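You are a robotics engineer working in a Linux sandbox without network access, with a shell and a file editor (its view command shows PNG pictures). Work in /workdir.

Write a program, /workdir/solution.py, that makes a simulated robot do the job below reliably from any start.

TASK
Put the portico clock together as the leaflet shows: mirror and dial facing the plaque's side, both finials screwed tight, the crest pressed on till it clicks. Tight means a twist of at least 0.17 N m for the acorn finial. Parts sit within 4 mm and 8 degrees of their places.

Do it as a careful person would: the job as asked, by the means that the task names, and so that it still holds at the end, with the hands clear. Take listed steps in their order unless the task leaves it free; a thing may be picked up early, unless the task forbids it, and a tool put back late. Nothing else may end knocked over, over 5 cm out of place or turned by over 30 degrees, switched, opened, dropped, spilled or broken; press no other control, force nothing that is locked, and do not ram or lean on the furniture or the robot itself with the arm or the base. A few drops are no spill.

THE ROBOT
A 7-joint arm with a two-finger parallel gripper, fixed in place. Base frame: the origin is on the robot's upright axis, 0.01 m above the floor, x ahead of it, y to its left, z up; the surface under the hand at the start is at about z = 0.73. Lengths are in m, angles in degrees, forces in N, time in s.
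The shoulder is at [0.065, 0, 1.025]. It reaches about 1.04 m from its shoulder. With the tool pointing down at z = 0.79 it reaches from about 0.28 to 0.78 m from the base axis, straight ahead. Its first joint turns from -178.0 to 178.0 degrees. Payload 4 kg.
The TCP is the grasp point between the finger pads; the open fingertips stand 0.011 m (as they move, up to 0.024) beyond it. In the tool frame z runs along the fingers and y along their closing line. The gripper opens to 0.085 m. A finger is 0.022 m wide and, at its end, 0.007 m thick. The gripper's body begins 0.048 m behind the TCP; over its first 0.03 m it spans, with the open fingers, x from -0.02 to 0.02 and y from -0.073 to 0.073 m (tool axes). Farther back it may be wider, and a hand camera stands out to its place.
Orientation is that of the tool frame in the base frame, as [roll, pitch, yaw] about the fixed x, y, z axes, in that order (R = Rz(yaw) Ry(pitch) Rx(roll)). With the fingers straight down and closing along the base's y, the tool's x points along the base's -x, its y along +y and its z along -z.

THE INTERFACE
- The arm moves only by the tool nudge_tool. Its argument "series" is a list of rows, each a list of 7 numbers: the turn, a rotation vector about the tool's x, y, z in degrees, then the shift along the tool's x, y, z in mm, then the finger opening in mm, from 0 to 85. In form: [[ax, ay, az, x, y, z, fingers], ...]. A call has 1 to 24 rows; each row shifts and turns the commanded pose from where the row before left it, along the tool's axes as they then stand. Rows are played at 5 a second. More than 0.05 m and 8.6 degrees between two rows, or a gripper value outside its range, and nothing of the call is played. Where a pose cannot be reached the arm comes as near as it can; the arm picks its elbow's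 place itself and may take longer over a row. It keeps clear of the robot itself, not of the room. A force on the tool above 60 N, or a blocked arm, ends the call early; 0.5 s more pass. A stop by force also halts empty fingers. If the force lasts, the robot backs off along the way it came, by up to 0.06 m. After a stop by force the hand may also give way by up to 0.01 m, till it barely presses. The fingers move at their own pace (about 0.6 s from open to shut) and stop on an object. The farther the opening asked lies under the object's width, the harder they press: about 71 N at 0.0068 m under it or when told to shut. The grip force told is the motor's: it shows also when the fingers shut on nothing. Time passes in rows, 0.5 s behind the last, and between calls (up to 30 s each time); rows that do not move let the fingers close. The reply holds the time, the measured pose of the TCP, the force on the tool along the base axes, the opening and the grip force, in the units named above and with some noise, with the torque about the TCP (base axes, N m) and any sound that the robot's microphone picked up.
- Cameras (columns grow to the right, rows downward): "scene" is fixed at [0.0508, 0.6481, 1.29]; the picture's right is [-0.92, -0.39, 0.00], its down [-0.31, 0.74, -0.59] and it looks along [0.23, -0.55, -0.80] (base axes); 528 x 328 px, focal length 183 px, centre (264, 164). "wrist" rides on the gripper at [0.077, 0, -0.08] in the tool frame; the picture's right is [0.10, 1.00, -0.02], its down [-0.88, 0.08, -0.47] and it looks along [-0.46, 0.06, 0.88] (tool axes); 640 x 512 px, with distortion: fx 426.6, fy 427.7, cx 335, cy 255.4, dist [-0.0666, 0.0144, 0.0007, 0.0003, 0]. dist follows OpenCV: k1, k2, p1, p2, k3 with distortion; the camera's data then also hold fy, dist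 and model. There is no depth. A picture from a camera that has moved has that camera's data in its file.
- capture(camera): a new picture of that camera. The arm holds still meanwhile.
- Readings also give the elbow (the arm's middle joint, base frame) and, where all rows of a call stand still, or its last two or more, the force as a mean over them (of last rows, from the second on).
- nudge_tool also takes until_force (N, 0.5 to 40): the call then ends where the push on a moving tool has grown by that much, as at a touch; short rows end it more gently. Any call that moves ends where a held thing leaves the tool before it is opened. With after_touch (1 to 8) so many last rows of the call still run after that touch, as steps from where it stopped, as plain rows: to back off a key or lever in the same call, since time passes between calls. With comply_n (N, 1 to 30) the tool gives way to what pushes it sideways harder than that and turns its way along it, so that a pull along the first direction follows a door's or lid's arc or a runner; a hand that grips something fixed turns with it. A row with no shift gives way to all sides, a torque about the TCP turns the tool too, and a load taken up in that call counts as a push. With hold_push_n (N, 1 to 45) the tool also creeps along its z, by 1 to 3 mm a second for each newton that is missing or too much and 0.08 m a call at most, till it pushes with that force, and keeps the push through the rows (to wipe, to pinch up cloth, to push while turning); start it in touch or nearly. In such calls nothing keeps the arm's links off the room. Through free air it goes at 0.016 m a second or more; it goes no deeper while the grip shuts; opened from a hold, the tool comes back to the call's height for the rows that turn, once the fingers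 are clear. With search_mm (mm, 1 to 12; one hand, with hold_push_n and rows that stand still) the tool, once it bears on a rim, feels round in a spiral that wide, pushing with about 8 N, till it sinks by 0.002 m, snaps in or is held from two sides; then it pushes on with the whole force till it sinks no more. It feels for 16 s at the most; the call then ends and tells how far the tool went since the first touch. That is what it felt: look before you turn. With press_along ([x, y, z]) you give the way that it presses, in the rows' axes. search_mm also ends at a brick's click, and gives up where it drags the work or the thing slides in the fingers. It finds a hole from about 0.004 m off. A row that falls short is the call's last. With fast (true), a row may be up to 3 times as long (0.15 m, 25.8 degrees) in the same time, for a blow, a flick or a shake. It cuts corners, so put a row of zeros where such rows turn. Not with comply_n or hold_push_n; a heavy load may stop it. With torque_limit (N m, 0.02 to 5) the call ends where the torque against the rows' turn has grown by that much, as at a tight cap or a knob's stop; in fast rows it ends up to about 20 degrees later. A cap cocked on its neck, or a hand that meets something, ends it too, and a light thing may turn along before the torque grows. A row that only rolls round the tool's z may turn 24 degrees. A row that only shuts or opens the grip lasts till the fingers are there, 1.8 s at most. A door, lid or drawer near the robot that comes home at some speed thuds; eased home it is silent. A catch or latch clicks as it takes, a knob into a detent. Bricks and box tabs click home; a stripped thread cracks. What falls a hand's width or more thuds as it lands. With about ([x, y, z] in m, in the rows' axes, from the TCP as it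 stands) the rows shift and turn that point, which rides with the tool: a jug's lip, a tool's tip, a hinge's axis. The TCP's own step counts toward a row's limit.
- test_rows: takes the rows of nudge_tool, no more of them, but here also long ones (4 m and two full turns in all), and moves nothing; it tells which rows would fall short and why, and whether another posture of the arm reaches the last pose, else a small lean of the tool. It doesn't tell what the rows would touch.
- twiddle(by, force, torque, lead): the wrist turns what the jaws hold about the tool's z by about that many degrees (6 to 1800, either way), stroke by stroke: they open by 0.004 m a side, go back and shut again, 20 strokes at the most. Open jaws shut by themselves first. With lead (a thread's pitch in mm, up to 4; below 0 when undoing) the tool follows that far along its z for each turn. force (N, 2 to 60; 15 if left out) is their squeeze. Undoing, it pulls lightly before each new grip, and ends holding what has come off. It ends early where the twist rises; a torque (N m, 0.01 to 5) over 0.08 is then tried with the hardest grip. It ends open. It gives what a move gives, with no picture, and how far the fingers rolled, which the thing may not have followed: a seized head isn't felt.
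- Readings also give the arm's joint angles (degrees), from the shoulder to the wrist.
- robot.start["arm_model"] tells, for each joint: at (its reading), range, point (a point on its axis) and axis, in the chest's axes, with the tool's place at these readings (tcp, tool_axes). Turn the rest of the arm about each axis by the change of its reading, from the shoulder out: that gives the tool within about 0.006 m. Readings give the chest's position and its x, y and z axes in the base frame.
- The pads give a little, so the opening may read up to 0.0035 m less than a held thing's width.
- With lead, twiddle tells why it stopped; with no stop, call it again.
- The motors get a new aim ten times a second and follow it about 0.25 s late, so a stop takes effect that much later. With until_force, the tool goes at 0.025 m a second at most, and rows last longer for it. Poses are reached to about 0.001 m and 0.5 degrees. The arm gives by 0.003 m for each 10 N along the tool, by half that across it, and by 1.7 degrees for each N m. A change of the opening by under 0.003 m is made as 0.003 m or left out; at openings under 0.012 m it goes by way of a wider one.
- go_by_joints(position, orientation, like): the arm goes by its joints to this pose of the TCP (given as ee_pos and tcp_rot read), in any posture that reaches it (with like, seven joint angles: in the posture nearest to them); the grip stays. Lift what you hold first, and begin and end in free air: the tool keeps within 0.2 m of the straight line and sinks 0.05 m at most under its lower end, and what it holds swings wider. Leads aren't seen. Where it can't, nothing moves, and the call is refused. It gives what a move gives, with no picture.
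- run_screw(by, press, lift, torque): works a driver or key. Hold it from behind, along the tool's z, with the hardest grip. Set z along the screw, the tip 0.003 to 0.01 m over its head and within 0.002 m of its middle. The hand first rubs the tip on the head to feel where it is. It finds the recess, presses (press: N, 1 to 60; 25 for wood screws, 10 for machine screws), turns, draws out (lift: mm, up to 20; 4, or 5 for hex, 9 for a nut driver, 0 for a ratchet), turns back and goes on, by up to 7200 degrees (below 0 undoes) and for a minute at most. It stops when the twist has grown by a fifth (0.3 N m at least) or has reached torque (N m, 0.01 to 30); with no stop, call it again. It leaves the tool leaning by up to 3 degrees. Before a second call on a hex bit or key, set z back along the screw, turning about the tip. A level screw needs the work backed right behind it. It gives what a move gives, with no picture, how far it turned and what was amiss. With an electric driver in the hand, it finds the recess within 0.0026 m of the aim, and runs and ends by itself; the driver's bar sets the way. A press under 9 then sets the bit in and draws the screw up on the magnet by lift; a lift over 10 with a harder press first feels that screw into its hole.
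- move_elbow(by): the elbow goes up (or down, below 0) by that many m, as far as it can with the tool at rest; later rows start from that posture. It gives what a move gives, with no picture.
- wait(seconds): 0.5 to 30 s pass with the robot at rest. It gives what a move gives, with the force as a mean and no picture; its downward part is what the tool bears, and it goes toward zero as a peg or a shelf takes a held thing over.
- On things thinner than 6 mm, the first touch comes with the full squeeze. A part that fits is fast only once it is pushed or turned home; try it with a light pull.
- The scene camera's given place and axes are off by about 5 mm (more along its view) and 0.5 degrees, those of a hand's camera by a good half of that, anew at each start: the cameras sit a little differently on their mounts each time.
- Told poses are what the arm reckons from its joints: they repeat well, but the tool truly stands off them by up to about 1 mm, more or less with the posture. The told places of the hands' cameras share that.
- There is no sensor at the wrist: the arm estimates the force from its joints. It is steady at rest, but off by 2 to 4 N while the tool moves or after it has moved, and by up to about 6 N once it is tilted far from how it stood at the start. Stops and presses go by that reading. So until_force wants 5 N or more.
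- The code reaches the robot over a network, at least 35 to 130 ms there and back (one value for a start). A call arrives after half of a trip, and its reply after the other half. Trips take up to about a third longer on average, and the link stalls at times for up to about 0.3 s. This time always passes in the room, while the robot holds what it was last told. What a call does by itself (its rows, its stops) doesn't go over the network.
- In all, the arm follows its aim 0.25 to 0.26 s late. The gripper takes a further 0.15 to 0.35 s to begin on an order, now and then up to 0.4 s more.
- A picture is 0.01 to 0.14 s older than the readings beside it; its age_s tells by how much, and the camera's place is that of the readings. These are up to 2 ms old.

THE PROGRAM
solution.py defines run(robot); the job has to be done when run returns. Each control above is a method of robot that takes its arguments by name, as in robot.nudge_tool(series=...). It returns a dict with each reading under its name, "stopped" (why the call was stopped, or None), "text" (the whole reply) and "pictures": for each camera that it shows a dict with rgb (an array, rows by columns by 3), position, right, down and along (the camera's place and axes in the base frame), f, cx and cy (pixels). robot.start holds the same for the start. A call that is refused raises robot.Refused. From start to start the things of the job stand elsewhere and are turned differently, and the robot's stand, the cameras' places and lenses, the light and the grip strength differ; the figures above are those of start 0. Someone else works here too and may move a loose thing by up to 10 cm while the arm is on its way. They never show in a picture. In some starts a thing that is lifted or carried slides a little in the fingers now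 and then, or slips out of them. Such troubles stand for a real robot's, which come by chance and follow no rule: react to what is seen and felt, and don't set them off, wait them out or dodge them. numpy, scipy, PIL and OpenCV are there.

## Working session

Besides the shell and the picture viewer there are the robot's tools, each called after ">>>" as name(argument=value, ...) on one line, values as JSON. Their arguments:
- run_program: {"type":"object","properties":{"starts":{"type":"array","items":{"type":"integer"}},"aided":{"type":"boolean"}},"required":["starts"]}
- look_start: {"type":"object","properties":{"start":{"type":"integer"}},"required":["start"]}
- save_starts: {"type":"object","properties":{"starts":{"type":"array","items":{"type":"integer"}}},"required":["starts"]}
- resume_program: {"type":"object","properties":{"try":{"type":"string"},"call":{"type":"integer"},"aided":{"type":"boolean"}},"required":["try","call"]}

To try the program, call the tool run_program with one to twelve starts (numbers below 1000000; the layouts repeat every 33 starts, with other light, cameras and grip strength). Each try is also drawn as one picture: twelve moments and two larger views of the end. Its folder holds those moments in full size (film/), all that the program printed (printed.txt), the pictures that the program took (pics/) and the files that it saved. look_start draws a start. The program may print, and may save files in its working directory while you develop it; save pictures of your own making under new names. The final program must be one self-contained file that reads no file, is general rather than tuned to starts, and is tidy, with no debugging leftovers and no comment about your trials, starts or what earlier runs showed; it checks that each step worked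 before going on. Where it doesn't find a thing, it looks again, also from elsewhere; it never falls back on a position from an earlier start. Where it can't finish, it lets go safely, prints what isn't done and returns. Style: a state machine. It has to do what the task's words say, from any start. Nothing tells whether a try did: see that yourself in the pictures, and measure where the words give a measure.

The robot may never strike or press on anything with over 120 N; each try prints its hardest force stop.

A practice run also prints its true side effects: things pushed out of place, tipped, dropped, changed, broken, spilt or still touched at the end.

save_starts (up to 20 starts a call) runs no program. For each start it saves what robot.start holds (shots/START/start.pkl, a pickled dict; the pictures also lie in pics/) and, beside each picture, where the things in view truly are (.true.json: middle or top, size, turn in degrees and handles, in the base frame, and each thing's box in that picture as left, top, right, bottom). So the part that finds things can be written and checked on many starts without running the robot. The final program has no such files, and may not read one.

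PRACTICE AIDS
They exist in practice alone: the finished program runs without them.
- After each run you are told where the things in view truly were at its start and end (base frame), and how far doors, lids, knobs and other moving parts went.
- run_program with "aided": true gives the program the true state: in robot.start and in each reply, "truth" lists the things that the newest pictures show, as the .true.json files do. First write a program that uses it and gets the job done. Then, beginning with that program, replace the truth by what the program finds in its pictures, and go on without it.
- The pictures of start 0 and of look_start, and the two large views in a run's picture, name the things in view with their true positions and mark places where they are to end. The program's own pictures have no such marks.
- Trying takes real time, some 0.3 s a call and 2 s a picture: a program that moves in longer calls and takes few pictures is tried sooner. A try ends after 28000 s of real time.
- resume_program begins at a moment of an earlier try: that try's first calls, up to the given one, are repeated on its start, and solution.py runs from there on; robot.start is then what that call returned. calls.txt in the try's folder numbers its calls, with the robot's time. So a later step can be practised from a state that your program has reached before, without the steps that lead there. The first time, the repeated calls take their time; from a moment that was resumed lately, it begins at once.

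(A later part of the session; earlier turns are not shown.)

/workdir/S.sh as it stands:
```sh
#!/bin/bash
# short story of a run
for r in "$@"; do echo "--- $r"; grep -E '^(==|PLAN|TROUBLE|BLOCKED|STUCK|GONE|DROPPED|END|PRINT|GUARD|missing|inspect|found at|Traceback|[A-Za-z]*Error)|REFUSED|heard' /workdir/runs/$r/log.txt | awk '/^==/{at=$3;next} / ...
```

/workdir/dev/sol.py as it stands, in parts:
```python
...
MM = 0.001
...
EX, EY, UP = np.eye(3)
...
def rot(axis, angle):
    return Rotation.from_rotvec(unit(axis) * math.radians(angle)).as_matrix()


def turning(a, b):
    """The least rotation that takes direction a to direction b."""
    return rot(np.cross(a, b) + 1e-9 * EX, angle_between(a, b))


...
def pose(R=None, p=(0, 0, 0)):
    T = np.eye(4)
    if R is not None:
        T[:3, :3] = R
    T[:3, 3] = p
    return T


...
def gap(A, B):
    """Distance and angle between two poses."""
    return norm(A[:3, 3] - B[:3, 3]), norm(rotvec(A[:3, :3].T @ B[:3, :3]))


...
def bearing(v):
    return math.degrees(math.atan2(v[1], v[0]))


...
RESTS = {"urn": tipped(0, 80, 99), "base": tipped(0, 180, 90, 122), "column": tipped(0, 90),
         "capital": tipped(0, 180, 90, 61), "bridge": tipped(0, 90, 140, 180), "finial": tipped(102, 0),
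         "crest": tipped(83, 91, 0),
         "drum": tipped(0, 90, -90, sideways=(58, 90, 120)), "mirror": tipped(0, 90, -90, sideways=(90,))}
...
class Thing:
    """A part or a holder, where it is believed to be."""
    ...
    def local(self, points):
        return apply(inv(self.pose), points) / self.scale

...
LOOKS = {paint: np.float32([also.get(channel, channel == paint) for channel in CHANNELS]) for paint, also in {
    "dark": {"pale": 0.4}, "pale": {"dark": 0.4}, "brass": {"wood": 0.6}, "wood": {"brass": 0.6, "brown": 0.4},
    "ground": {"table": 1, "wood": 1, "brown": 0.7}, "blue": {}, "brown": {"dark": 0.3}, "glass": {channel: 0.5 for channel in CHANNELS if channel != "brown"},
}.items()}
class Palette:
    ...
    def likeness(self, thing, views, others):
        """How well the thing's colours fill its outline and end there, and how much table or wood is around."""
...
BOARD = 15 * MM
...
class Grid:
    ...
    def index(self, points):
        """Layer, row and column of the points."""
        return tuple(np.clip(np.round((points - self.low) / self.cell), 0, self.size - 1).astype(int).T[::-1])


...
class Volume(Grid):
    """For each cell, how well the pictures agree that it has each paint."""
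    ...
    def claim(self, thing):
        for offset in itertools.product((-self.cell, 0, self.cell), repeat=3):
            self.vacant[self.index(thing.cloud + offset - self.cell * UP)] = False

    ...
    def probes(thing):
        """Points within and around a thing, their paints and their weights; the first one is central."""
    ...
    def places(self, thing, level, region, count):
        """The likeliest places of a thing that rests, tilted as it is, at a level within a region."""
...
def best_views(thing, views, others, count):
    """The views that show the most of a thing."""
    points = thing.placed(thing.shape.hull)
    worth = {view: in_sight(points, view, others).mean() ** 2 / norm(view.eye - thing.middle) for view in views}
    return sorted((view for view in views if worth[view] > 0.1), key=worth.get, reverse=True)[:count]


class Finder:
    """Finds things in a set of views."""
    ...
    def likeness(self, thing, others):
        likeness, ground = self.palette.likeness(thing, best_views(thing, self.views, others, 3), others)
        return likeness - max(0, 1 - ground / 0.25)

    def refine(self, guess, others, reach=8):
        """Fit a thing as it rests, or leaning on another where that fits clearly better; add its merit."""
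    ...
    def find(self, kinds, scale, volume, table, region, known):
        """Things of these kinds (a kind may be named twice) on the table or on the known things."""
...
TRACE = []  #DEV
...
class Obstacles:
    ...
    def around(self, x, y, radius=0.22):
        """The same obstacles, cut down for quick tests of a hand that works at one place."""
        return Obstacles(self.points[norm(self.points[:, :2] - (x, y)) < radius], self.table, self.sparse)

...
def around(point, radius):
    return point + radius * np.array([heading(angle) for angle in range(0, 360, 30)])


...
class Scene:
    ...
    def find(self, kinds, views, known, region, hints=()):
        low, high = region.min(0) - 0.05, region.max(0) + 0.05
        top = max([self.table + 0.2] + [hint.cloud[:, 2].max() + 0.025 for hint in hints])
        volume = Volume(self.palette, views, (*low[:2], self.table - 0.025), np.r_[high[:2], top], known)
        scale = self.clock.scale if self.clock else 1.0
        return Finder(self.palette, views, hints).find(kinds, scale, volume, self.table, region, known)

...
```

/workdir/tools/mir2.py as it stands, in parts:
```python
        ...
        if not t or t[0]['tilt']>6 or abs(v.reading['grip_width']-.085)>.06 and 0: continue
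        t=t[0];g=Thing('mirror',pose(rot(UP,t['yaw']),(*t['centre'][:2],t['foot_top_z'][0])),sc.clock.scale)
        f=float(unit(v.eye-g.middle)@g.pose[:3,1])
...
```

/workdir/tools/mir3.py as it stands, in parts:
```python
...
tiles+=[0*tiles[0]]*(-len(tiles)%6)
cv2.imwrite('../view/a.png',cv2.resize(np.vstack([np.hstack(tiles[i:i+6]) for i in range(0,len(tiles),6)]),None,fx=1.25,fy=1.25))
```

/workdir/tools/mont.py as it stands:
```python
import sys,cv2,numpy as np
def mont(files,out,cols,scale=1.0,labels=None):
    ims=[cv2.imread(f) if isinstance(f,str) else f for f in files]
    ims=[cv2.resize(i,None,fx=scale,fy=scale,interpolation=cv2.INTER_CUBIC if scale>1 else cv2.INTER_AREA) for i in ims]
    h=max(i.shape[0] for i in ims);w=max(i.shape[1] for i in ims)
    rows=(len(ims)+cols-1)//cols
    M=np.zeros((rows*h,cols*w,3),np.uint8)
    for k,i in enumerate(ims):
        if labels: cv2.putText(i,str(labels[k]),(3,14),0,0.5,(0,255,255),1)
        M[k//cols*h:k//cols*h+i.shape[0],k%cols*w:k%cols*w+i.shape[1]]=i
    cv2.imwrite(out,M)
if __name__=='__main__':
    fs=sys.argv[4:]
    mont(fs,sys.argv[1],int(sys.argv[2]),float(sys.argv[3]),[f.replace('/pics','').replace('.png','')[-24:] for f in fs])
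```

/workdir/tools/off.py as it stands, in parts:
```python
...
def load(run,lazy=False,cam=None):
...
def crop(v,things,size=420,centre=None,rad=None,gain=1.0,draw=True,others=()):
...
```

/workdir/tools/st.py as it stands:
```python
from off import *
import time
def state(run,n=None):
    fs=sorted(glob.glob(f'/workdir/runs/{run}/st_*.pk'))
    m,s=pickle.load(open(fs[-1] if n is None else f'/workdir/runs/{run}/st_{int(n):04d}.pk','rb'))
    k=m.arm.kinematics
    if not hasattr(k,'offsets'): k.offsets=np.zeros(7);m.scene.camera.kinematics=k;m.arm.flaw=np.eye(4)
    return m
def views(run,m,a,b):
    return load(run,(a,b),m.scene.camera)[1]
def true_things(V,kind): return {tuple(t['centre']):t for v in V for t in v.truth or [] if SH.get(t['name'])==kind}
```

View /workdir/view/a.png

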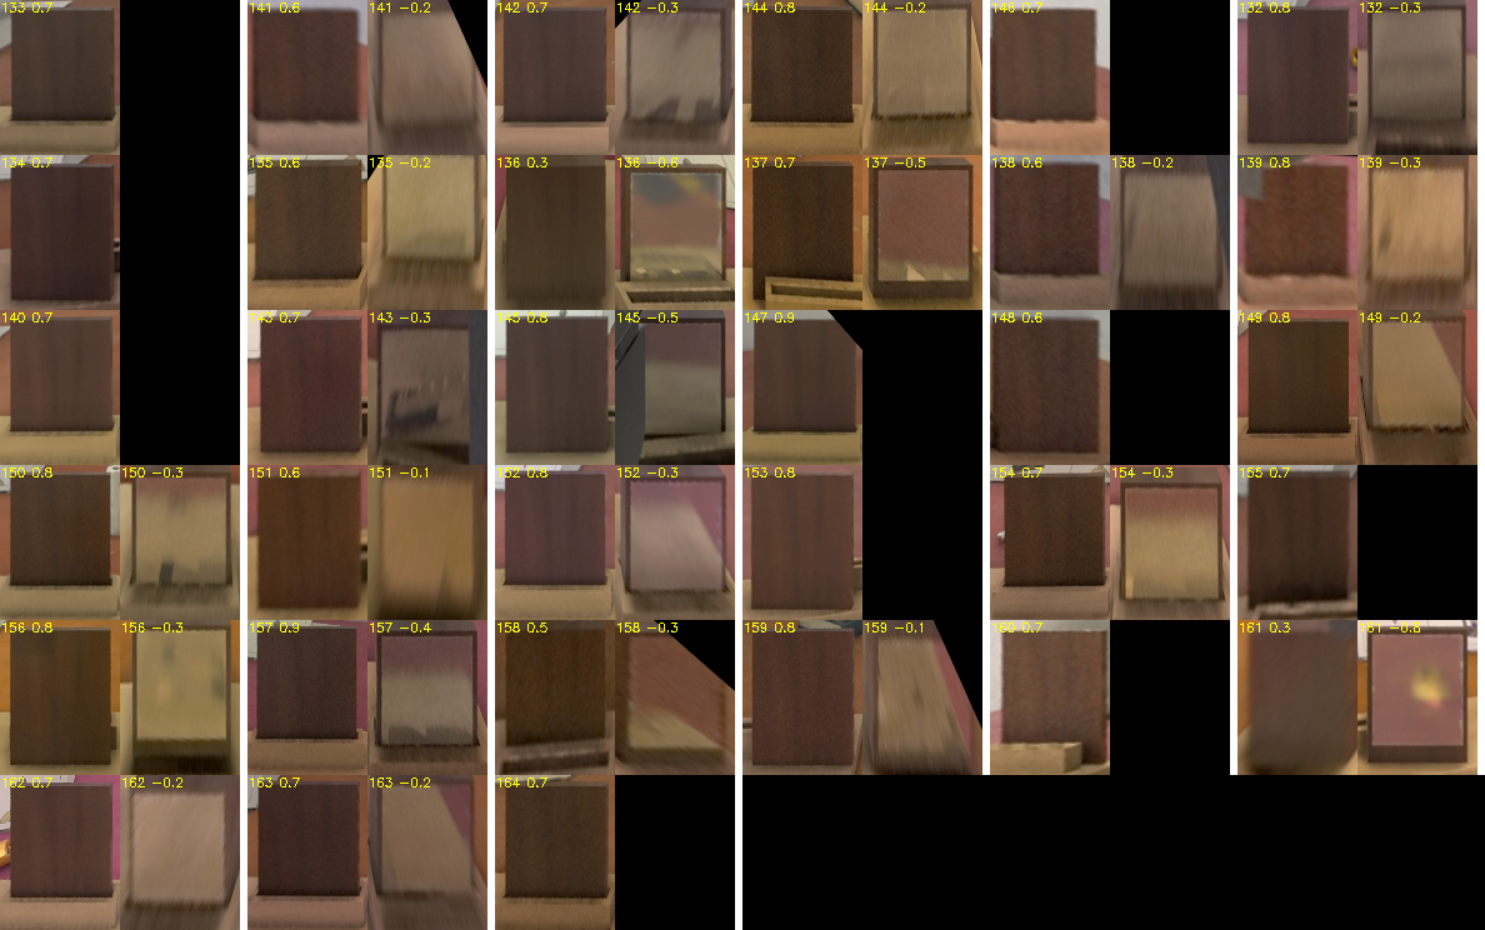

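```bash
cd /workdir/tools; cat > mir4.py <<'E'
from off import *
out=pickle.load(open('/tmp/mir.pk','rb'));R=[]
for run,tab,items in out:
    for i in items:
        g=i['tones'][...,2];s=i['seen']
        fr=np.r_[g[12:90,10][s[12:90,10]],g[12:90,86][s[12:90,86]],g[10,10:86][s[10,10:86]]];pa=g[18:88,18:78][s[18:88,18:78]]
        if len(fr)>60 and len(pa)>500: R.append((i['f'],np.median(pa)-np.percentile(fr,30),np.median(pa),i['d'],int(run[-3:])))
R=np.array(R)
for lo,hi in ((-1,-.5),(-.5,-.3),(-.3,-.2),(-.2,0),(0,.2),(.2,.3),(.3,.5),(.5,1)):
    r=R[(R[:,0]>lo)&(R[:,0]<=hi)];print(lo,hi,len(r),np.percentile(r[:,1],[0,10,50,90,100]),np.percentile(r[:,2],[0,10,50,90,100]))
E
python mir4.py; cd ..; ./S.sh 025_start157 025_start164
```

```text
-1 -0.5 7 [0.39 0.45 0.62 0.82 0.92] [0.24 0.24 0.3  0.46 0.46]
-0.5 -0.3 21 [0.28 0.37 0.65 0.89 1.1 ] [0.13 0.2  0.47 0.7  0.87]
-0.3 -0.2 20 [0.25 0.31 0.6  0.75 0.84] [-0.02  0.29  0.55  0.72  0.73]
-0.2 0 12 [-0.08  0.1   0.46  0.67  0.68] [0.23 0.25 0.39 0.6  0.65]
0 0.2 18 [-0.03 -0.02  0.04  0.21  0.27] [0.   0.03 0.13 0.33 0.36]
0.2 0.3 41 [-0.04 -0.02  0.03  0.07  0.31] [-0.25 -0.17 -0.02  0.12  0.21]
0.3 0.5 120 [-0.08 -0.03  0.    0.04  0.34] [-0.64 -0.38 -0.19 -0.06  0.05]
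0.5 1 105 [-0.09 -0.05 -0.02  0.    0.06] [-0.71 -0.55 -0.36 -0.23 -0.07]
--- 025_start157
  @0 missing [] holders 2
 urn mirror base column capital B F bridge S13.6 S13.5 finial<finial,102,> finial B finial<finial,102,> finial B drum<drum,90,> drum R@444 [#449 thud ]
  @444 TROUBLE CARRY the part slipped out of the fingers
 drum B F
  @478 TROUBLE INSERT the drum didnt find its rod or socket
  @484 TROUBLE CARRY the clock isnt where it stood
 B F
  @499 TROUBLE INSERT the drum didnt find its rod or socket
 B F S4.6 S4.6 I0.24
  @517 TROUBLE CHECK the drum doesnt sit in its place
  @533 missing [drum] holders 3
 drum<None>
  @571 missing [drum] holders 3
 drum<None>
  @610 missing [drum] holders 3
 drum<None>
  @650 missing [drum] holders 3
 drum<None>
  @689 PRINT Not done: drum, crest
  @689 END 2 left; calls 690 sim 1905.8 real 3630 cpu 509 rss 404
--- 025_start164
  @0 missing [] holders 3
 urn<bridge,0,>
  @56 TROUBLE PICK the bridge isnt where it was seen
 urn<bridge,0,> urn<plinth,0,> urn mirror<mirror,0,> mirror I0.69
  @174 TROUBLE CHECK the mirror doesnt sit in its place
 mirror S3.8 S3.8 I0.79 base [#228 thud ]
  @227 TROUBLE CARRY the part slipped out of the fingers
 base base<base,180,>
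  @274 TROUBLE LIFT the part slipped out of the fingers
 base<base,180,> base
  @309 TROUBLE PICK the base isnt where it was seen
 base I0.68 column capital bridge finial<finial,102,> finial B finial<finial,102,> finial
  @564 TROUBLE LIFT the part slipped out of the fingers
 finial B drum
  @623 TROUBLE PICK the drum isnt where it was seen
 drum
  @637 TROUBLE PICK the drum isnt where it was seen
 drum
  @647 TROUBLE PICK the drum isnt where it was seen
 drum
  @660 TROUBLE PICK the drum isnt where it was seen
 drum
  @671 TROUBLE PICK the drum isnt where it was seen
  @676 missing [] holders 3
 drum
  @733 TROUBLE INSERT the drum didnt come to its seat
  @742 TROUBLE INSERT the drum didnt come to its seat
  @758 TROUBLE INSERT the drum didnt come to its seat
  @767 TROUBLE INSERT the drum didnt come to its seat
 drum
  @799 TROUBLE INSERT the drum didnt come to its seat
  @808 TROUBLE INSERT the drum didnt come to its seat
  @824 TROUBLE INSERT the drum didnt come to its seat
  @833 TROUBLE INSERT the drum didnt come to its seat
  @838 PRINT Not done: drum, crest
  @838 END 2 left; calls 841 sim 2283.7 real 3681 cpu 399 rss 428
```

```bash
cd /workdir; cat Z.sh; ./Z.sh 025_start164 612 637 130 | grep -v nudge | head -30; ./Z.sh 025_start164 712 745 150 | head -60
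```

```text
#!/bin/bash
# compact log between two calls: z, force, j7 only
awk -v a=$2 -v b=$3 '/^== /{n=substr($3,2)+0} n>=a&&n<=b' runs/$1/log.txt | sed -E "s/ p\[[^]]*,([0-9.]+)\]/ z\1/; s/q\[[^]]*,(-?[0-9]+)\]/j\1/; s/ t([0-9]+)[0-9.]*\/[0-9]+/ t\1/; s/'press_along': \[[^]]*\],?//; s/; the commanded pose is now the measured one//; s/'hold_push_n'/push/; s/'torque_limit'/tl/; s/'until_force'/uf/; s/ cpu.*//" | grep -v capture | cut -c1-${4:-200}
== RELEASE @614
== CHECK @616
clock 0.66 [-1.7,0.7,-0.0,0.0,0.0,0.1]
glimpse [-0.5,0.1,0.0,0.0,0.0,0.1] 0.72
   truth finial [-1.0, 0.4, -2.1] tilt 0.0 0 yaw -134.6 14.0 
== CHOOSE @617
PLAN drum ('drum', True, 83, 34, [2.6, 43.3, 40.0, 0.2, 0.5])
   truth drum [2.3, 1.5, 2.6] tilt 90.0 0 yaw -54.1 31.0 
== CHOOSE @623
PLAN drum ('drum', True, 90, 34, [3.0, 45.0, 45.0, 0.2, 0.6])
== PICK @623
  #625 go_by  t1815 z0.9226 F[-1.5,-0.6,-0.9] M-0.08 w48.3/0 j-4 
  #626 go_by  t1816 z0.9272 F[-2.0,0.9,-2.1] M-0.13 w48.3/0 j-3 
standoff [ 0.5 -0.8 -0. ] 0.24
TROUBLE PICK the drum isn't where it was seen
== RECOVER @628
== CHOOSE @629
PLAN drum ('drum', True, 90, 34, [3.0, 45.0, 45.0, 0.2, 0.6])
  #631 go_by  t1825 z0.9069 F[-0.6,-2.1,-2.6] M-0.18 w48.3/0 j-26 
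  #632 go_by  t1826 z0.9243 F[0.5,-0.5,-2.0] M0.1 w48.3/0 j-28 
   truth drum [2.6, 1.1, 3.2] tilt 83.2 0 yaw 26.0 31.0 
== CHOOSE @637
PLAN drum ('drum', True, 83, 34, [2.5, 43.3, 40.0, 0.0, 0.5])
== PICK @637
standoff [-0.5 -0.1 -0.2] 0.24
TROUBLE PICK the drum isn't where it was seen
== CHOOSE @715
PLAN drum ('drum', True, 50, 34, [1.2, 25.4, 25.0, 0.0, 0.2])
  #716 nudge17  t2032 z0.9202 F[1.3,-2.2,-2.6] M0.35 w48.3/0 j-27 
  #718 nudge24  t2037 z0.9107 F[-2.1,1.1,-1.5] M0.14 w48.3/0 j64 
  #719 nudge8  t2040 z0.9598 F[-3.1,1.7,0.4] M0.14 w48.3/0 j96 
  #720 nudge1  t2040 z0.9224 F[-4.5,-0.7,1.2] M0.26 w48.3/0 j93 
   truth drum [1.6, 1.0, -0.6] tilt 50.4 0 yaw 32.0 31.0 
== CHOOSE @721
PLAN drum ('drum', True, 50, 34, [1.2, 25.4, 25.0, 0.0, 0.2])
== PICK @721
  #722 nudge24  t2053 z0.8543 F[-1.7,1.0,-1.3] M0.08 w48.3/0 j12 
  #723 nudge1  t2055 z0.8537 F[-1.1,-0.8,-2.4] M0.05 w48.3/0 j8 
standoff [ 1.1 -0.4  0. ] 0.38
  #725 nudge9 {uf: 10} t2057 z0.8159 F[-1.5,0.3,-0.6] M0.09 w48.3/0 j8 
  #726 nudge4 {uf: 8} t2059 z0.8099 F[-2.3,-0.5,-1.5] M0.09 w48.3/0 j7 
  #727 nudge2  t2060 z0.8095 F[-1.8,-0.48,-1.58] M0.08 w35.0/53 j6 
load planar [-0.2  1.  -0.1] 0.36
grip 34.4 35.0 53.2 [-0.5,-0.1,0.0,-0.2,-0.0,0.5] 0.41
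   truth drum [2.9, 0.5, -1.0] tilt 50.4 1 yaw 30.2 31.0 
== LIFT @728
  #729 nudge7 {uf: 20} t2062 z0.8401 F[-2.8,1.2,-4.1] M-0.07 w35.0/53 j6 
== CARRY @729
  #730 nudge24  t2068 z1.0277 F[-0.3,-1.8,-2.5] M-0.04 w35.0/53 j-68 
  #731 nudge2  t2069 z1.0352 F[1.2,-1.9,-2.2] M-0.06 w35.0/53 j-80 
  #732 nudge2  t2070 z0.9957 F[0.6,-1.6,-2.5] M0.06 w35.0/53 j-75 
slip 0.2 0.46 | [-0.0,0.1,0.1,0.8,0.8,-0.0] 0.46 was 0.41
   truth drum [-0.5, -2.2, -2.9] tilt 0.1 50 yaw -44.4 -44.0 
clock 0.56 [-0.9,0.1,0.0,0.0,0.0,0.2]
   truth plinth [-1.0, -0.0, -0.3] tilt 0.0 0 yaw -44.5 -45.0 
== INSERT @733
  #734 nudge4 {uf: 8} t2071 z0.9892 F[-0.4,-1.7,-1.8] M-0.12 w35.0/52 j-74 
  #735 nudge2 {uf: 8} t2072 z0.9855 F[-0.4,-1.8,-2.6] M-0.06 w35.0/54 j-74 
  #736 nudge11 {uf: 6} t2075 z0.9748 F[-0.4,-1.1,-2.5] M0.09 w35.0/53 j-73 
entered -6.7 aside 1.0
  #737 nudge2 {uf: 10} t2076 z0.9725 F[0.1,-0.4,-2.4] M0.04 w35.0/53 j-73 
  #738 nudge11 {uf: 6} t2079 z0.9629 F[-0.3,-2.2,-1.7] M0.11 w35.0/53 j-72 
seated at -5.6
TROUBLE INSERT the drum didn't come to its seat
== RECOVER @738
  #739 nudge2  t2080 z0.9627 F[-0.24,-2.13,-1.51] M0.12 w35.0/53 j-72 
== LIFT @739
  #740 nudge7 {uf: 20} t2082 z0.9935 F[-0.3,-2.3,-5.2] M-0.21 w35.0/53 j-75 
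== CARRY @740
  #741 nudge2  t2083 z0.995 F[0.0,-3.3,-4.2] M-0.15 w35.0/52 j-75 
slip 0.2 0.48 | [-0.0,0.0,0.1,0.2,0.3,-0.0] 0.49 was 0.46
   truth drum [-0.4, -2.0, -2.6] tilt 0.2 50 yaw -44.4 -44.0 
clock 0.58 [-0.1,0.2,-0.0,0.0,0.0,0.0]
   truth plinth [-1.0, 0.2, -0.3] tilt 0.0 0 yaw -44.4 -45.0 
== INSERT @742
  #743 nudge3 {uf: 8} t2084 z0.99 F[-0.4,-2.9,-3.5] M-0.09 w35.0/53 j-74 
  #744 nudge3 {uf: 8} t2086 z0.9852 F[-0.5,-2.6,-3.9] M-0.18 w35.0/53 j-74 
  #745 nudge10 {uf: 6} t2088 z0.9751 F[-0.7,-1.1,-2.2] M-0.05 w35.0/52 j-73 
entered -6.4 aside 0.3
  #746 nudge2 {uf: 10} t2089 z0.9726 F[-0.7,-0.5,-2.3] M0.02 w35.0/53 j-73 
  #747 nudge11 {uf: 6} t2092 z0.9627 F[0.9,-0.6,-2.1] M0.02 w35.0/53 j-72 
seated at -5.8
TROUBLE INSERT the drum didn't come to its seat
```

```bash
cd /workdir/tools; cat > dr.py <<'E'
from st import *
import sol
run,n,a,b,kind=sys.argv[1],*map(int,sys.argv[2:5]),sys.argv[5]
m=state(run,n);sc=m.scene;V=views(run,m,a,b)
ts=list(true_things(V,kind).values());print(ts)
th=[t for t in sc.things if t.kind==kind]
t=ts[-1];g=Thing(kind,pose(rot(UP,t['yaw']),(*t['centre'][:2],t['foot_top_z'][0])),sc.clock.scale)
known=[x for x in sc.everything if x.kind!=kind];F=Finder(sc.palette,V)
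for h in [g]+th:
    r,mer=F.refine(h,known);print(round(h.tilt),round(r.tilt),round(mer,2),round(F.likeness(r,known),2),(r.middle-g.middle)/MM,(r.bottom-sc.table)/MM)
bv=best_views(g,V,known,3)
ims=[crop(v,[g],400,draw=False) for v in bv];ims2=[crop(v,th[:1] or [g],400,centre=g.middle) for v in bv]
cv2.imwrite('../view/a.png',np.vstack([np.hstack(ims),np.hstack(ims2)]))
sol.TRACE.clear();sc.find([kind],V,known,around(g.middle,.17))
for x,mer,_,_ in sol.TRACE: print('  ',x.kind,(x.middle-g.middle)/MM,round(bearing(x.pose[:3,0])),round(x.tilt),round(mer,2))
E
python dr.py 025_start164 721 716 721 drum; grep -n "truth drum" ../runs/025_start164/log.txt | head -8
```

```text
[{'name': 'clock drum', 'centre': [0.757, 0.45, 0.786], 'size': [0.074, 0.035, 0.104], 'yaw': 31.0, 'tilt': 0, 'foot_top_z': [0.734, 0.838]}]
0 0 0.72 0.85 [-0.43 -0.55  0.  ] -0.1850831316777546
50 50 0.6 0.8 [ 1.59  1.06 -0.43] 11.428463695850265
   drum [-1.39  0.11  0.19] 41 0 0.56
   drum [-27.61   7.66  15.19] 124 0 0.3
   drum [-14.6   -6.35   0.19] 123 0 0.3
   drum [-0.81 14.31  1.38] 177 120 0.26
   drum [ -3.29  15.35 -16.79] 1 58 0.23
   drum [-10.58 -26.33  15.19] 116 0 0.21
1107:   truth drum [2.3, 1.5, 2.6] tilt 90.0 0 yaw -54.1 31.0 
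1130:   truth drum [2.6, 1.1, 3.2] tilt 83.2 0 yaw 26.0 31.0 
1149:   truth drum [2.7, 1.1, 3.2] tilt 83.2 0 yaw 25.5 31.0 
1171:   truth drum [2.4, 1.1, 3.4] tilt 90.0 0 yaw -65.0 31.0 
1191:   truth drum [2.6, 1.0, 3.4] tilt 90.0 0 yaw -64.7 31.0 
1253:   truth drum [1.6, 1.0, -0.6] tilt 50.4 0 yaw 32.0 31.0 
1267:   truth drum [2.9, 0.5, -1.0] tilt 50.4 1 yaw 30.2 31.0 
1276:   truth drum [-0.5, -2.2, -2.9] tilt 0.1 50 yaw -44.4 -44.0 
```

View /workdir/view/a.png

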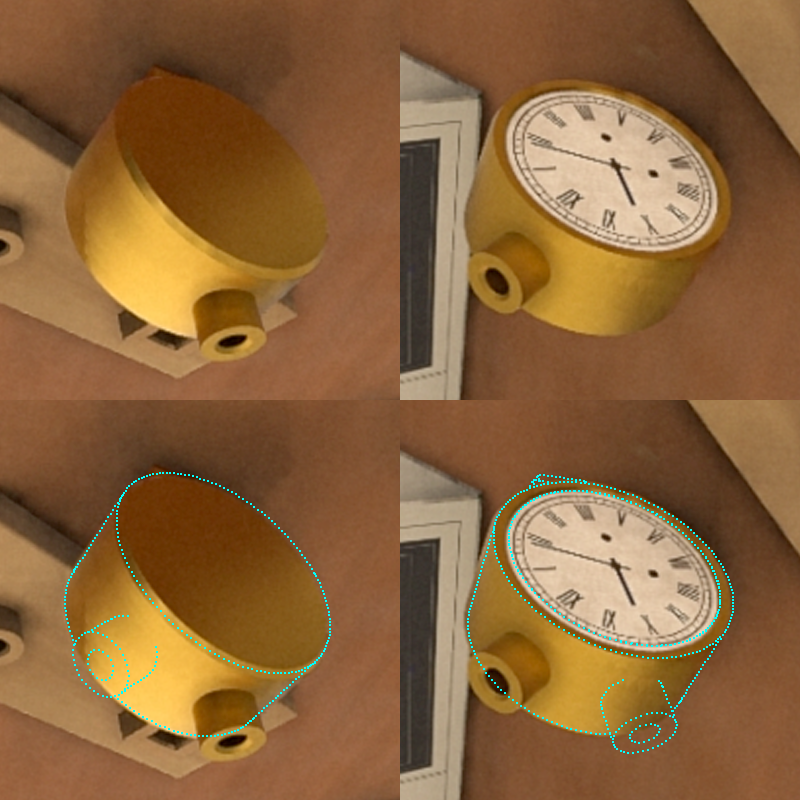

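```bash
cd /workdir/tools; cat > dr2.py <<'E'
from st import *
import sol
run,n,a,b,kind=sys.argv[1],*map(int,sys.argv[2:5]),sys.argv[5]
m=state(run,n);sc=m.scene;V=views(run,m,a,b)
t=list(true_things(V,kind).values())[-1];g=Thing(kind,pose(rot(UP,t['yaw']),(*t['centre'][:2],t['foot_top_z'][0])),sc.clock.scale)
known=[x for x in sc.everything if x.kind!=kind];F=Finder(sc.palette,V)
region=around(g.middle,.17);low, high = region.min(0) - 0.05, region.max(0) + 0.05
vol=Volume(sc.palette, V, (*low[:2], sc.table - 0.025), np.r_[high[:2], sc.table+.2], known)
for x in known: vol.claim(x)
pts,paints,w=vol.probes(g);print('probe0',g.local(pts[0])/MM,list(LOOKS)[paints[0]],'true score',sum(vol.cells[(p,*vol.index(q))]*k for p,q,k in zip(paints,pts,w)))
for up in RESTS[kind]:
  for lv in (0,BOARD):
    print(up.round(1),lv,[(((p.middle-g.middle)/MM).round().tolist(),round(gap(p.pose,g.pose)[1]),round(F.likeness(p,known),2)) for p in vol.places(Thing(kind,pose(turning(up,UP)),g.scale),sc.table+lv,region,4)])
E
python dr2.py 025_start164 721 716 721 drum | sed 's/np.float64//g'; cd ..;  ./Z.sh 025_start157 440 517 150 | grep -v -E "nudge|go_by" | head -70
```

```text
probe0 [-6.71 16.4  69.95] brass true score 0.43028758169934456
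[0. 0. 1.] 0 [([-17.0, -6.0, 0.0], 89, (0.49)), ([-7.0, 0.0, 0.0], 24, (0.5)), ([-1.0, -16.0, 0.0], 144, (0.21)), ([-14.0, -19.0, 0.0], 119, (0.35))]
[0. 0. 1.] 0.015 [([-31.0, 6.0, 15.0], 94, (0.47)), ([-12.0, -23.0, 15.0], 84, (0.39)), ([-46.0, 127.0, 15.0], 179, (0.05)), ([16.0, -33.0, 15.0], 126, (0.04))]
[0. 1. 0.] 0 [([8.0, -74.0, -35.0], 107, (0.25)), ([107.0, -49.0, -35.0], 111, (0.3)), ([4.0, -50.0, -35.0], 105, (0.13)), ([25.0, -63.0, -35.0], 127, (0.13))]
[0. 1. 0.] 0.015 [([-2.0, -0.0, -20.0], 95, (0.17)), ([77.0, -35.0, -20.0], 136, (0.14)), ([-14.0, 16.0, -20.0], 92, (0.19)), ([-12.0, -50.0, -20.0], 107, (0.12))]
[ 0. -1.  0.] 0 [([38.0, 87.0, -35.0], 136, (0.14)), ([-5.0, 12.0, -35.0], 153, (0.24)), ([44.0, 90.0, -35.0], 177, (0.09)), ([1.0, 4.0, -35.0], 96, (0.23))]
[ 0. -1.  0.] 0.015 [([40.0, 185.0, -20.0], 143, (-0.59)), ([8.0, -5.0, -20.0], 102, (0.23)), ([72.0, 129.0, -20.0], 163, (0.08)), ([-4.0, -2.0, -20.0], 177, (0.24))]
[-0.8  0.   0.5] 0 [([-13.0, -13.0, -17.0], 107, (0.23)), ([-24.0, -3.0, -17.0], 81, (0.18)), ([0.0, 16.0, -17.0], 67, (0.47)), ([-13.0, 16.0, -17.0], 59, (0.32))]
[-0.8  0.   0.5] 0.015 [([-12.0, -17.0, -2.0], 95, (0.39)), ([-21.0, -7.0, -2.0], 72, (0.3)), ([0.0, -25.0, -2.0], 119, (0.25)), ([-3.0, 12.0, -2.0], 65, (0.48))]
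[0.8 0.  0.5] 0 [([-17.0, -8.0, -17.0], 103, (0.22)), ([-24.0, 5.0, -17.0], 81, (0.14)), ([5.0, 14.0, -17.0], 60, (0.43)), ([-16.0, 15.0, -17.0], 62, (0.21))]
[0.8 0.  0.5] 0.015 [([-20.0, -1.0, -2.0], 78, (0.3)), ([-16.0, -13.0, -2.0], 99, (0.35)), ([2.0, 9.0, -2.0], 63, (0.51)), ([-16.0, 12.0, -2.0], 64, (0.29))]
[-1.  0.  0.] 0 [([-21.0, -8.0, -15.0], 114, (0.21)), ([-4.0, 17.0, -15.0], 91, (0.43)), ([-11.0, -19.0, -15.0], 125, (0.18)), ([-18.0, 4.0, -15.0], 95, (0.14))]
[-1.  0.  0.] 0.015 [([-13.0, -13.0, -0.0], 119, (0.42)), ([-10.0, -4.0, -0.0], 91, (0.37)), ([-5.0, 12.0, -0.0], 94, (0.49)), ([-10.0, -32.0, -0.0], 122, (0.23))]
[1. 0. 0.] 0 [([-20.0, 0.0, -15.0], 122, (0.21)), ([-9.0, -13.0, -15.0], 128, (0.2)), ([-3.0, 11.0, -15.0], 92, (0.41)), ([-22.0, 6.0, -15.0], 98, (0.11))]
[1. 0. 0.] 0.015 [([-15.0, -6.0, -0.0], 117, (0.4)), ([-7.0, -17.0, -0.0], 138, (0.29)), ([-17.0, -1.0, -0.0], 94, (0.22)), ([-0.0, 12.0, -0.0], 93, (0.51))]
[-0.9  0.  -0.5] 0 [([-24.0, 4.0, -14.0], 128, (0.18)), ([-17.0, -9.0, -14.0], 142, (0.27)), ([-2.0, 16.0, -14.0], 120, (0.43)), ([-17.0, 21.0, -14.0], 126, (0.14))]
[-0.9  0.  -0.5] 0.015 [([-16.0, -8.0, 1.0], 133, (0.39)), ([1.0, 13.0, 1.0], 124, (0.49)), ([-13.0, 5.0, 1.0], 126, (0.32)), ([-8.0, -24.0, 1.0], 138, (0.3))]
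[ 0.9  0.  -0.5] 0 [([-2.0, 11.0, -14.0], 121, (0.44)), ([-23.0, -6.0, -14.0], 131, (0.21)), ([-12.0, -15.0, -14.0], 140, (0.24)), ([-25.0, 9.0, -14.0], 126, (0.16))]
[ 0.9  0.  -0.5] 0.015 [([-19.0, -3.0, 1.0], 135, (0.4)), ([-12.0, -21.0, 1.0], 136, (0.27)), ([-1.0, 12.0, 1.0], 122, (0.47)), ([-7.0, -2.0, 1.0], 121, (0.5))]
== LIFT @443
== CARRY @444
TROUBLE CARRY the part slipped out of the fingers
== RECOVER @449
== LET_GO @450
clock 0.67 [-0.3,0.0,0.0,0.0,0.0,0.2]
== CHOOSE @458
PLAN drum ('drum', True, 90, 70, [6.1, 40.0, 50.0, 0.4, 0.4])
   truth drum [-0.3, 0.2, 0.4] tilt 90.0 91 yaw -172.5 164.0 
== CHOOSE @462
PLAN drum ('drum', True, 90, 70, [6.1, 40.0, 50.0, 0.4, 0.4])
== PICK @462
standoff [-0.4 -1.5 -0.2] 0.62
load planar [ 0.2 -0.1  0.2] 0.56
grip 70.3 70.5 83.7 [-0.1,-0.5,-0.4,-0.1,0.1,-0.2] 0.84
   truth drum [-0.3, -2.4, 0.2] tilt 90.0 91 yaw -174.5 164.0 
== LIFT @472
== CARRY @473
slip -0.0 0.8 | [-0.0,0.0,0.1,0.6,0.2,-0.0] 0.81 was 0.84
   truth drum [1.6, 0.4, 2.0] tilt 0.1 21 yaw 22.4 22.0 
clock 0.4 [1.2,0.4,0.0,0.0,0.0,0.4]
   truth plinth [1.1, -0.1, 1.5] tilt 0.0 0 yaw 23.0 22.0 
== INSERT @478
BLOCKED at 0.7 aside 0.5
found at [6.3,-9.1,-0.9,0.6,-0.7,-0.8]
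TROUBLE INSERT the drum didn't find its rod or socket
== RECOVER @482
== LIFT @483
== CARRY @484
slip 0.0 0.8 | [-0.0,0.0,0.1,0.5,0.2,-0.0] 0.8 was 0.8
   truth drum [0.8, -0.2, 1.6] tilt 0.2 21 yaw 22.9 22.0 
clock 0.31 [-1.2,-2.6,0.0,0.0,0.0,-2.6]
TROUBLE CARRY the clock isn't where it stood
== RECOVER @486
== LIFT @487
== FIND_CLOCK @488
slip 0.1 0.79 | [-0.2,-0.0,-0.0,-0.2,1.0,0.2] 0.8 was 0.8
slip 0.0 0.79 | [-0.0,-0.2,0.1,-1.1,-0.3,-0.9] 0.8 was 0.79
slip 0.0 0.81 | [0.1,0.1,0.2,1.4,-0.4,-0.3] 0.81 was 0.79
clock 0.56 [-7.1,-4.8,0.0,0.0,0.0,-3.1]
   truth plinth [0.4, -1.3, 1.5] tilt 0.0 0 yaw 19.9 20.0 
== CARRY @497
slip 0.0 0.8 | [-0.0,0.1,0.1,0.8,0.3,0.0] 0.81 was 0.81
   truth drum [1.2, 0.9, 2.5] tilt 0.1 21 yaw 20.0 19.0 
clock 0.43 [0.9,0.6,0.0,0.0,0.0,0.6]
   truth plinth [1.1, -0.4, 1.5] tilt 0.0 0 yaw 20.5 20.0 
== INSERT @499
BLOCKED at 0.5 aside 0.4
found at [7.3,6.1,3.7,-0.8,-0.7,1.7]
TROUBLE INSERT the drum didn't find its rod or socket
== RECOVER @503
== LIFT @504
== CARRY @505
slip 0.0 0.8 | [-0.0,0.0,0.1,0.6,0.2,0.0] 0.81 was 0.8
   truth drum [1.0, 0.8, 1.6] tilt 0.4 21 yaw 20.4 20.0 
clock 0.43 [-0.4,0.2,-0.0,0.0,0.0,0.0]
   truth plinth [0.7, -0.4, 1.5] tilt 0.0 0 yaw 20.6 20.0 
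== INSERT @507
BLOCKED at 0.4 aside 0.5
found at [5.3,6.3,5.9,-0.6,-0.6,0.7]
STUCK at 4.6
STUCK at 4.6
seated at 4.4
== RELEASE @515
== CHECK @517
clock 0.39 [2.3,-6.2,0.0,0.0,0.0,-1.0]
sighted [0.2,-0.8,-0.5,0.0,0.0,0.0]
inspect [-0.4,2.0,4.0,0.2,-0.7,-1.8] 0.24
clock 0.59 [-0.1,-1.1,0.0,0.0,0.0,-1.0]
TROUBLE CHECK the drum doesn't sit in its place
```

```bash
cd /workdir/tools; cat tr.py | head -20; python tr.py 025_start163 "movement holder,mirror holder" | head -20
```

```text
import pickle,sys,numpy as np
# changes of true poses over the captures of a run
f=open(f'/workdir/runs/{sys.argv[1]}/views.pk','rb');last={}
names=sys.argv[2].split(',');a,b=(int(x) for x in (sys.argv[3:5] or (0,9999)))
while True:
    try: n,_,_,T=pickle.load(f)
    except EOFError: break
    for t in T or []:
        if any(k in t['name'] for k in names):
            L=last.setdefault(t['name'],[]);v=np.r_[np.array(t['centre'])*1e3,t['yaw'],t['tilt']]
            if not any(abs(v-o).max()<2.5 for o in L[-4:]):
                L.append(v)
                if a<=n<=b: print(n,t['name'].split()[-1],v.round().astype(int).tolist())
3 holder [286, 625, 752, -47, 0]
8 holder [619, 180, 749, -61, 0]
327 holder [553, 99, 749, -68, 0]
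333 holder [549, 107, 749, -69, 0]
```

```bash
cd /workdir; ./Z.sh 025_start163 264 340 140 | head -110; cd tools; python - <<'E'
import pickle
f=open('/workdir/runs/025_start163/views.pk','rb');o=[]
while True:
    try: n,_,_,T=pickle.load(f)
    except EOFError: break
    o+=[(n,t['centre'][:2]) for t in T or [] if t['name']=='movement holder']
print(o)
E
```

```text
== LIFT @269
  #270 nudge7 {uf: 20} t621 z0.8176 F[0.4,-0.2,-1.8] M-0.15 w23.6/34 j-101 
== CARRY @270
  #271 nudge24  t622 z0.9092 F[2.1,0.2,1.1] M-0.35 w11.6/0 j-106 stopped in row 4: the held thing left the tool
TROUBLE CARRY the part slipped out of the fingers
== RECOVER @271
  #272 nudge2  t623 z0.9091 F[1.76,-0.46,1.19] M-0.28 w11.6/0 j-106 
== LET_GO @272
  #273 nudge11 {uf: 15} t626 z0.9587 F[1.7,0.1,-1.1] M-0.17 w11.6/0 j-109 
  #274 nudge5  t628 z1.0144 F[1.2,0.1,1.4] M-0.22 w11.6/0 j-86 
  #276 nudge23  t633 z0.9541 F[1.0,0.6,0.6] M-0.31 w11.6/0 j-17 
  #278 nudge24  t639 z0.9531 F[-0.4,1.4,1.7] M-0.11 w11.6/0 j51 
  REFUSED go_by_joints it found no way there; nothing moved
  REFUSED go_by_joints it found no way there; nothing moved
  REFUSED go_by_joints it found no way there; nothing moved
  REFUSED go_by_joints it found no way there; nothing moved
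  REFUSED go_by_joints it found no way there; nothing moved
  #279 nudge1  t640 z0.9532 F[-0.3,1.0,1.9] M-0.05 w11.6/0 j51 
clock 0.63 [0.4,0.0,0.0,0.0,0.0,0.2]
== CHOOSE @280
PLAN bridge ('bridge', True, 0, 24, [0.1, 0.5, 0.0, 0.0, 0.0])
  #281 nudge11  t648 z0.9572 F[1.2,0.4,1.5] M-0.25 w11.6/0 j84 
  #283 nudge14  t652 z0.9058 F[3.2,-0.9,2.3] M-0.02 w11.6/0 j71 
   truth bridge [0.3, -0.4, 0.7] tilt 0.5 0 yaw 111.9 -68.0 
== CHOOSE @284
PLAN bridge ('bridge', True, 0, 24, [0.1, 0.5, 0.0, 0.0, 0.0])
== PICK @284
  #285 nudge24  t662 z0.9052 F[1.7,-0.3,0.4] M-0.21 w37.6/0 j-98 
  #286 nudge1  t663 z0.9057 F[2.3,-1.3,1.1] M-0.25 w37.6/0 j-101 
  #287 nudge2  t664 z0.8365 F[0.4,-0.5,1.8] M-0.04 w37.6/0 j-95 
standoff [-0.6  0.5  0.4] 0.63
  #289 nudge9 {uf: 10} t667 z0.7946 F[1.4,0.8,1.3] M0.12 w37.6/0 j-92 
  #290 nudge4 {uf: 8} t668 z0.7879 F[2.2,-0.6,2.0] M0.13 w37.6/0 j-91 
  #291 nudge2  t670 z0.788 F[1.5,-0.6,2.79] M0.14 w23.6/33 j-92 
load planar [-0.2 -0.  -0.2] 0.66
grip 23.6 23.6 33.3 [-0.8,-0.0,0.1,-0.0,-0.1,-0.1] 0.72
   truth bridge [-0.3, 0.2, 1.2] tilt 0.5 0 yaw 112.0 -68.0 
== LIFT @292
  #293 nudge7 {uf: 20} t672 z0.8186 F[2.2,1.1,-1.6] M-0.3 w23.6/34 j-94 
== CARRY @293
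  #294 nudge24  t678 z0.9877 F[0.5,-0.3,-0.2] M-0.09 w23.6/33 j27 
  #295 nudge6  t680 z0.9854 F[-0.2,0.6,-1.7] M0.02 w23.6/34 j70 
  #296 nudge2  t681 z0.9454 F[1.7,0.0,-0.8] M-0.08 w23.6/34 j70 
slip -5.0 0.72 | [0.1,-0.1,-4.9,-0.3,-0.1,-0.0] 0.79 was 0.72
   truth bridge [0.1, 0.0, 1.7] tilt 0.1 0 yaw -63.9 116.0 
clock hidden
   truth plinth [0.1, -0.3, 0.6] tilt 0.0 0 yaw -63.6 -64.0 
== INSERT @297
  #298 nudge1 {uf: 8} t682 z0.9465 F[1.3,-0.6,-1.0] M-0.11 w23.6/34 j70 
  #299 nudge3 {uf: 8} t683 z0.9414 F[1.7,-0.5,0.3] M-0.04 w23.6/34 j70 
  #300 nudge10 {uf: 6} t686 z0.9313 F[1.6,-0.9,-0.1] M0.1 w23.6/34 j70 
entered -6.5 aside 0.1
  #301 nudge6 {uf: 10} t688 z0.9193 F[0.9,-1.6,-0.7] M0.06 w23.6/34 j71 
  #302 nudge10 {uf: 6} t690 z0.917 F[2.4,-1.4,0.0] M0.08 w23.6/34 j71 stopped in row 7: the force on the tool changed by as much as was aske
seated at 1.2
== RELEASE @302
  #303 nudge2  t691 z0.9172 F[2.14,-1.18,1.18] M0.08 w38.1/0 j71 
  #304 nudge4  t692 z0.9677 F[0.2,1.5,-0.3] M-0.31 w38.1/0 j71 
== CHECK @304
clock hidden
glimpse [0.1,0.7,0.0,0.0,-0.0,-0.1] 0.78
   truth bridge [0.1, -1.3, 0.0] tilt 0.0 0 yaw -63.6 116.0 
== CHOOSE @305
PLAN finial ('finial', False, 102, 23, [5.5, 27.0, 63.0, 2.0, 0.5])
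  #306 nudge13  t698 z0.967 F[2.6,1.2,1.6] M-0.1 w38.1/0 j40 
  #307 nudge3  t699 z0.8646 F[1.3,-0.3,2.6] M-0.07 w38.1/0 j45 
  #309 nudge17  t703 z0.8594 F[2.8,0.1,0.7] M0.26 w38.1/0 j-7 
   truth finial [0.5, -0.1, 1.4] tilt 102.0 102 yaw -76.7 -167.0 
== CHOOSE @310
PLAN finial ('finial', False, 102, 23, [5.5, 27.0, 63.0, 2.1, 0.5])
== PICK @310
  #311 nudge1  t706 z0.8595 F[2.91,0.03,0.6] M0.26 w38.1/0 j-7 
  #312 go_by  t709 z0.8802 F[0.5,0.6,1.4] M-0.02 w38.1/0 j-15 
  #313 go_by  t712 z0.8087 F[2.7,1.0,1.6] M-0.02 w38.1/0 j-27 
standoff [-0.   0.4  0.1] 0.69
  #315 nudge9 {uf: 10} t715 z0.7707 F[0.6,-0.2,1.0] M0.13 w38.1/0 j-24 
  #316 nudge4 {uf: 8} t716 z0.7648 F[1.3,-0.7,1.2] M0.04 w38.1/0 j-24 
  #317 nudge2  t717 z0.765 F[1.48,-0.31,1.46] M-0.01 w22.8/34 j-24 
load planar [0.2 0.  0.2] 0.61
grip 22.6 22.8 34.0 [-1.0,-0.6,-0.4,-0.2,-0.2,0.4] 0.69
   truth finial [0.7, -0.2, 1.5] tilt 102.1 102 yaw -77.5 -168.0 
== LIFT @318
  #319 nudge7 {uf: 20} t720 z0.7949 F[0.9,0.7,-0.4] M-0.12 w22.8/34 j-28 
== CARRY @319
  #320 nudge24  t725 z0.8686 F[1.6,0.8,0.0] M-0.41 w22.8/34 j28 
  #321 nudge6  t727 z0.9244 F[0.7,0.8,-0.1] M-0.7 w22.8/34 j38 
  #322 go_by  t731 z0.9408 F[0.3,-0.5,2.2] M-0.14 w22.8/34 j-15 
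  #323 go_by  t737 z0.8109 F[6.3,-3.9,4.4] M0.1 w22.8/34 j-64 
  #324 go_by  t742 z0.816 F[0.9,2.0,-0.3] M-0.55 w22.8/34 j-119 
  #325 go_by  t743 z0.9244 F[1.5,1.0,1.0] M-0.65 w22.8/34 j-135 
  #326 nudge6  t745 z0.7753 F[2.7,-0.1,1.7] M-0.48 w22.8/34 j-147 
slip 3.2 0.3 | [0.1,-1.9,-1.4,17.2,2.1,-0.0] 0.57 was 0.69
   truth finial [-0.4, 0.6, -0.5] tilt 29.3 29 yaw 6.8 99.0 
== SET_DOWN @327
  #328 nudge8 {uf: 8} t747 z0.7749 F[0.9,-1.0,0.8] M-0.44 w22.4/34 j-148 stopped in row 5: the force on the tool changed by as much as was a
  #329 nudge2 {push: 8,'search_mm': 4} t754 z0.7662 F[0.83,0.02,8.17] M-0.56 w22.8/34 j-148 the tool went since the first touch: [0.0014,-0.
seated at 9.5
== RELEASE @329
  #330 nudge2  t755 z0.7661 F[1.31,0.01,0.67] M-0.54 w36.7/0 j-148 
  #331 nudge4  t757 z0.7898 F[1.8,-0.3,0.2] M-0.71 w36.7/0 j-146 
== CHOOSE @331
PLAN finial ('finial', True, 12, 23, [1.7, 12.0, 0.0, 0.1, 0.9])
  #332 nudge13  t761 z0.874 F[1.7,-0.6,1.1] M-0.32 w36.7/0 j-107 
  #334 nudge11  t764 z0.8385 F[1.6,-1.0,0.0] M-0.44 w36.7/0 j-73 
   truth finial [-0.9, 0.3, 0.5] tilt 0.0 0 yaw 6.2 102.0 
== CHOOSE @335
PLAN finial ('finial', True, 0, 23, [1.4, 0.0, 0.0, 0.0, 0.9])
== PICK @335
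  #336 nudge15  t769 z0.8382 F[0.6,-0.8,1.6] M-0.02 w36.7/0 j-105 
  #337 nudge1  t769 z0.8153 F[1.4,0.9,1.0] M-0.14 w36.7/0 j-105 
[(8, [0.619, 0.18]), (10, [0.619, 0.18]), (12, [0.619, 0.18]), (14, [0.619, 0.18]), (17, [0.619, 0.18]), (19, [0.619, 0.18]), (38, [0.619, 0.18]), (40, [0.619, 0.18]), (44, [0.619, 0.18]), (51, [0.619, 0.18]), (66, [0.619, 0.18]), (74, [0.619, 0.18]), (92, [0.619, 0.18]), (100, [0.619, 0.18]), (127, [0.619, 0.18]), (129, [0.619, 0.18]), (131, [0.619, 0.18]), (135, [0.619, 0.18]), (138, [0.619, 0.18]), (146, [0.619, 0.18]), (171, [0.619, 0.18]), (173, [0.619, 0.18]), (175, [0.619, 0.18]), (179, [0.619, 0.18]), (182, [0.619, 0.18]), (190, [0.619, 0.18]), (193, [0.619, 0.18]), (195, [0.619, 0.18]), (198, [0.619, 0.18]), (202, [0.619, 0.18]), (208, [0.619, 0.18]), (210, [0.619, 0.18]), (213, [0.619, 0.18]), (216, [0.619, 0.18]), (218, [0.619, 0.18]), (220, [0.619, 0.18]), (224, [0.619, 0.18]), (227, [0.619, 0.18]), (235, [0.619, 0.18]), (261, [0.619, 0.18]), (265, [0.619, 0.18]), (269, [0.619, 0.18]), (275, [0.619, 0.18]), (282, [0.619, 0.18]), (284, [0.619, 0.18]), (288, [0.619, 0.18]), (292, [0.619, 0.18]), (297, [0.619, 0.18]), (305, [0.619, 0.18]), (308, [0.619, 0.18]), (310, [0.619, 0.18]), (314, [0.619, 0.18]), (318, [0.619, 0.18]), (327, [0.553, 0.099]), (333, [0.549, 0.107]), (335, [0.549, 0.107]), (338, [0.549, 0.107]), (342, [0.549, 0.107]), (348, [0.549, 0.107]), (356, [0.549, 0.107]), (358, [0.549, 0.107]), (360, [0.549, 0.107]), (362, [0.549, 0.107]), (364, [0.549, 0.107]), (366, [0.549, 0.107]), (368, [0.549, 0.107]), (370, [0.549, 0.107]), (372, [0.549, 0.107]), (374, [0.549, 0.107]), (376, [0.549, 0.107]), (378, [0.549, 0.107]), (380, [0.549, 0.107]), (382, [0.549, 0.107]), (384, [0.549, 0.107]), (386, [0.549, 0.107]), (392, [0.549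, 0.107]), (394, [0.549, 0.107]), (396, [0.549, 0.107]), (398, [0.549, 0.107]), (400, [0.549, 0.107]), (402, [0.549, 0.107]), (404, [0.549, 0.107]), (406, [0.549, 0.107]), (408, [0.549, 0.107]), (410, [0.549, 0.107]), (412, [0.549, 0.107]), (414, [0.549, 0.107]), (416, [0.549, 0.107]), (418, [0.549, 0.107]), (420, [0.549, 0.107]), (422, [0.549, 0.107]), (428, [0.549, 0.107]), (430, [0.549, 0.107]), (432, [0.549, 0.107]), (434, [0.549, 0.107]), (436, [0.549, 0.107]), (438, [0.549, 0.107]), (440, [0.549, 0.107]), (442, [0.549, 0.107]), (444, [0.549, 0.107]), (446, [0.549, 0.107]), (448, [0.549, 0.107]), (450, [0.549, 0.107]), (452, [0.549, 0.107]), (454, [0.549, 0.107]), (456, [0.549, 0.107]), (458, [0.549, 0.107]), (464, [0.549, 0.107]), (466, [0.549, 0.107]), (468, [0.549, 0.107]), (470, [0.549, 0.107]), (472, [0.549, 0.107]), (474, [0.549, 0.107]), (476, [0.549, 0.107]), (478, [0.549, 0.107]), (480, [0.549, 0.107]), (482, [0.549, 0.107]), (484, [0.549, 0.107]), (486, [0.549, 0.107]), (488, [0.549, 0.107]), (490, [0.549, 0.107]), (492, [0.549, 0.107]), (494, [0.549, 0.107]), (500, [0.549, 0.107]), (502, [0.549, 0.107]), (504, [0.549, 0.107]), (506, [0.549, 0.107]), (508, [0.549, 0.107]), (510, [0.549, 0.107]), (512, [0.549, 0.107]), (514, [0.549, 0.107]), (516, [0.549, 0.107]), (518, [0.549, 0.107]), (520, [0.549, 0.107]), (522, [0.549, 0.107]), (524, [0.549, 0.107]), (526, [0.549, 0.107]), (531, [0.549, 0.107]), (533, [0.549, 0.107]), (536, [0.549, 0.107]), (540, [0.549, 0.107]), (544, [0.549, 0.107]), (551, [0.549, 0.107]), (553, [0.549, 0.107]), (555, [0.549, 0.107]), (557, [0.549, 0.107]), (559, [0.549, 0.107]), (561, [0.549, 0.107]), (563, [0.549, 0.107]), (565, [0.549, 0.107]), (567, [0.549, 0.107]), (571, [0.549, 0.107]), (613, [0.549, 0.107]), (662, [0.549, 0.107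]), (668, [0.549, 0.107]), (672, [0.549, 0.107]), (675, [0.549, 0.107]), (683, [0.549, 0.107]), (686, [0.549, 0.107]), (688, [0.549, 0.107]), (690, [0.549, 0.107]), (693, [0.549, 0.107]), (695, [0.549, 0.107]), (697, [0.549, 0.107]), (699, [0.549, 0.107]), (701, [0.549, 0.107]), (705, [0.549, 0.107]), (710, [0.549, 0.107]), (716, [0.549, 0.107]), (718, [0.549, 0.107]), (722, [0.549, 0.107]), (726, [0.549, 0.107])]
```

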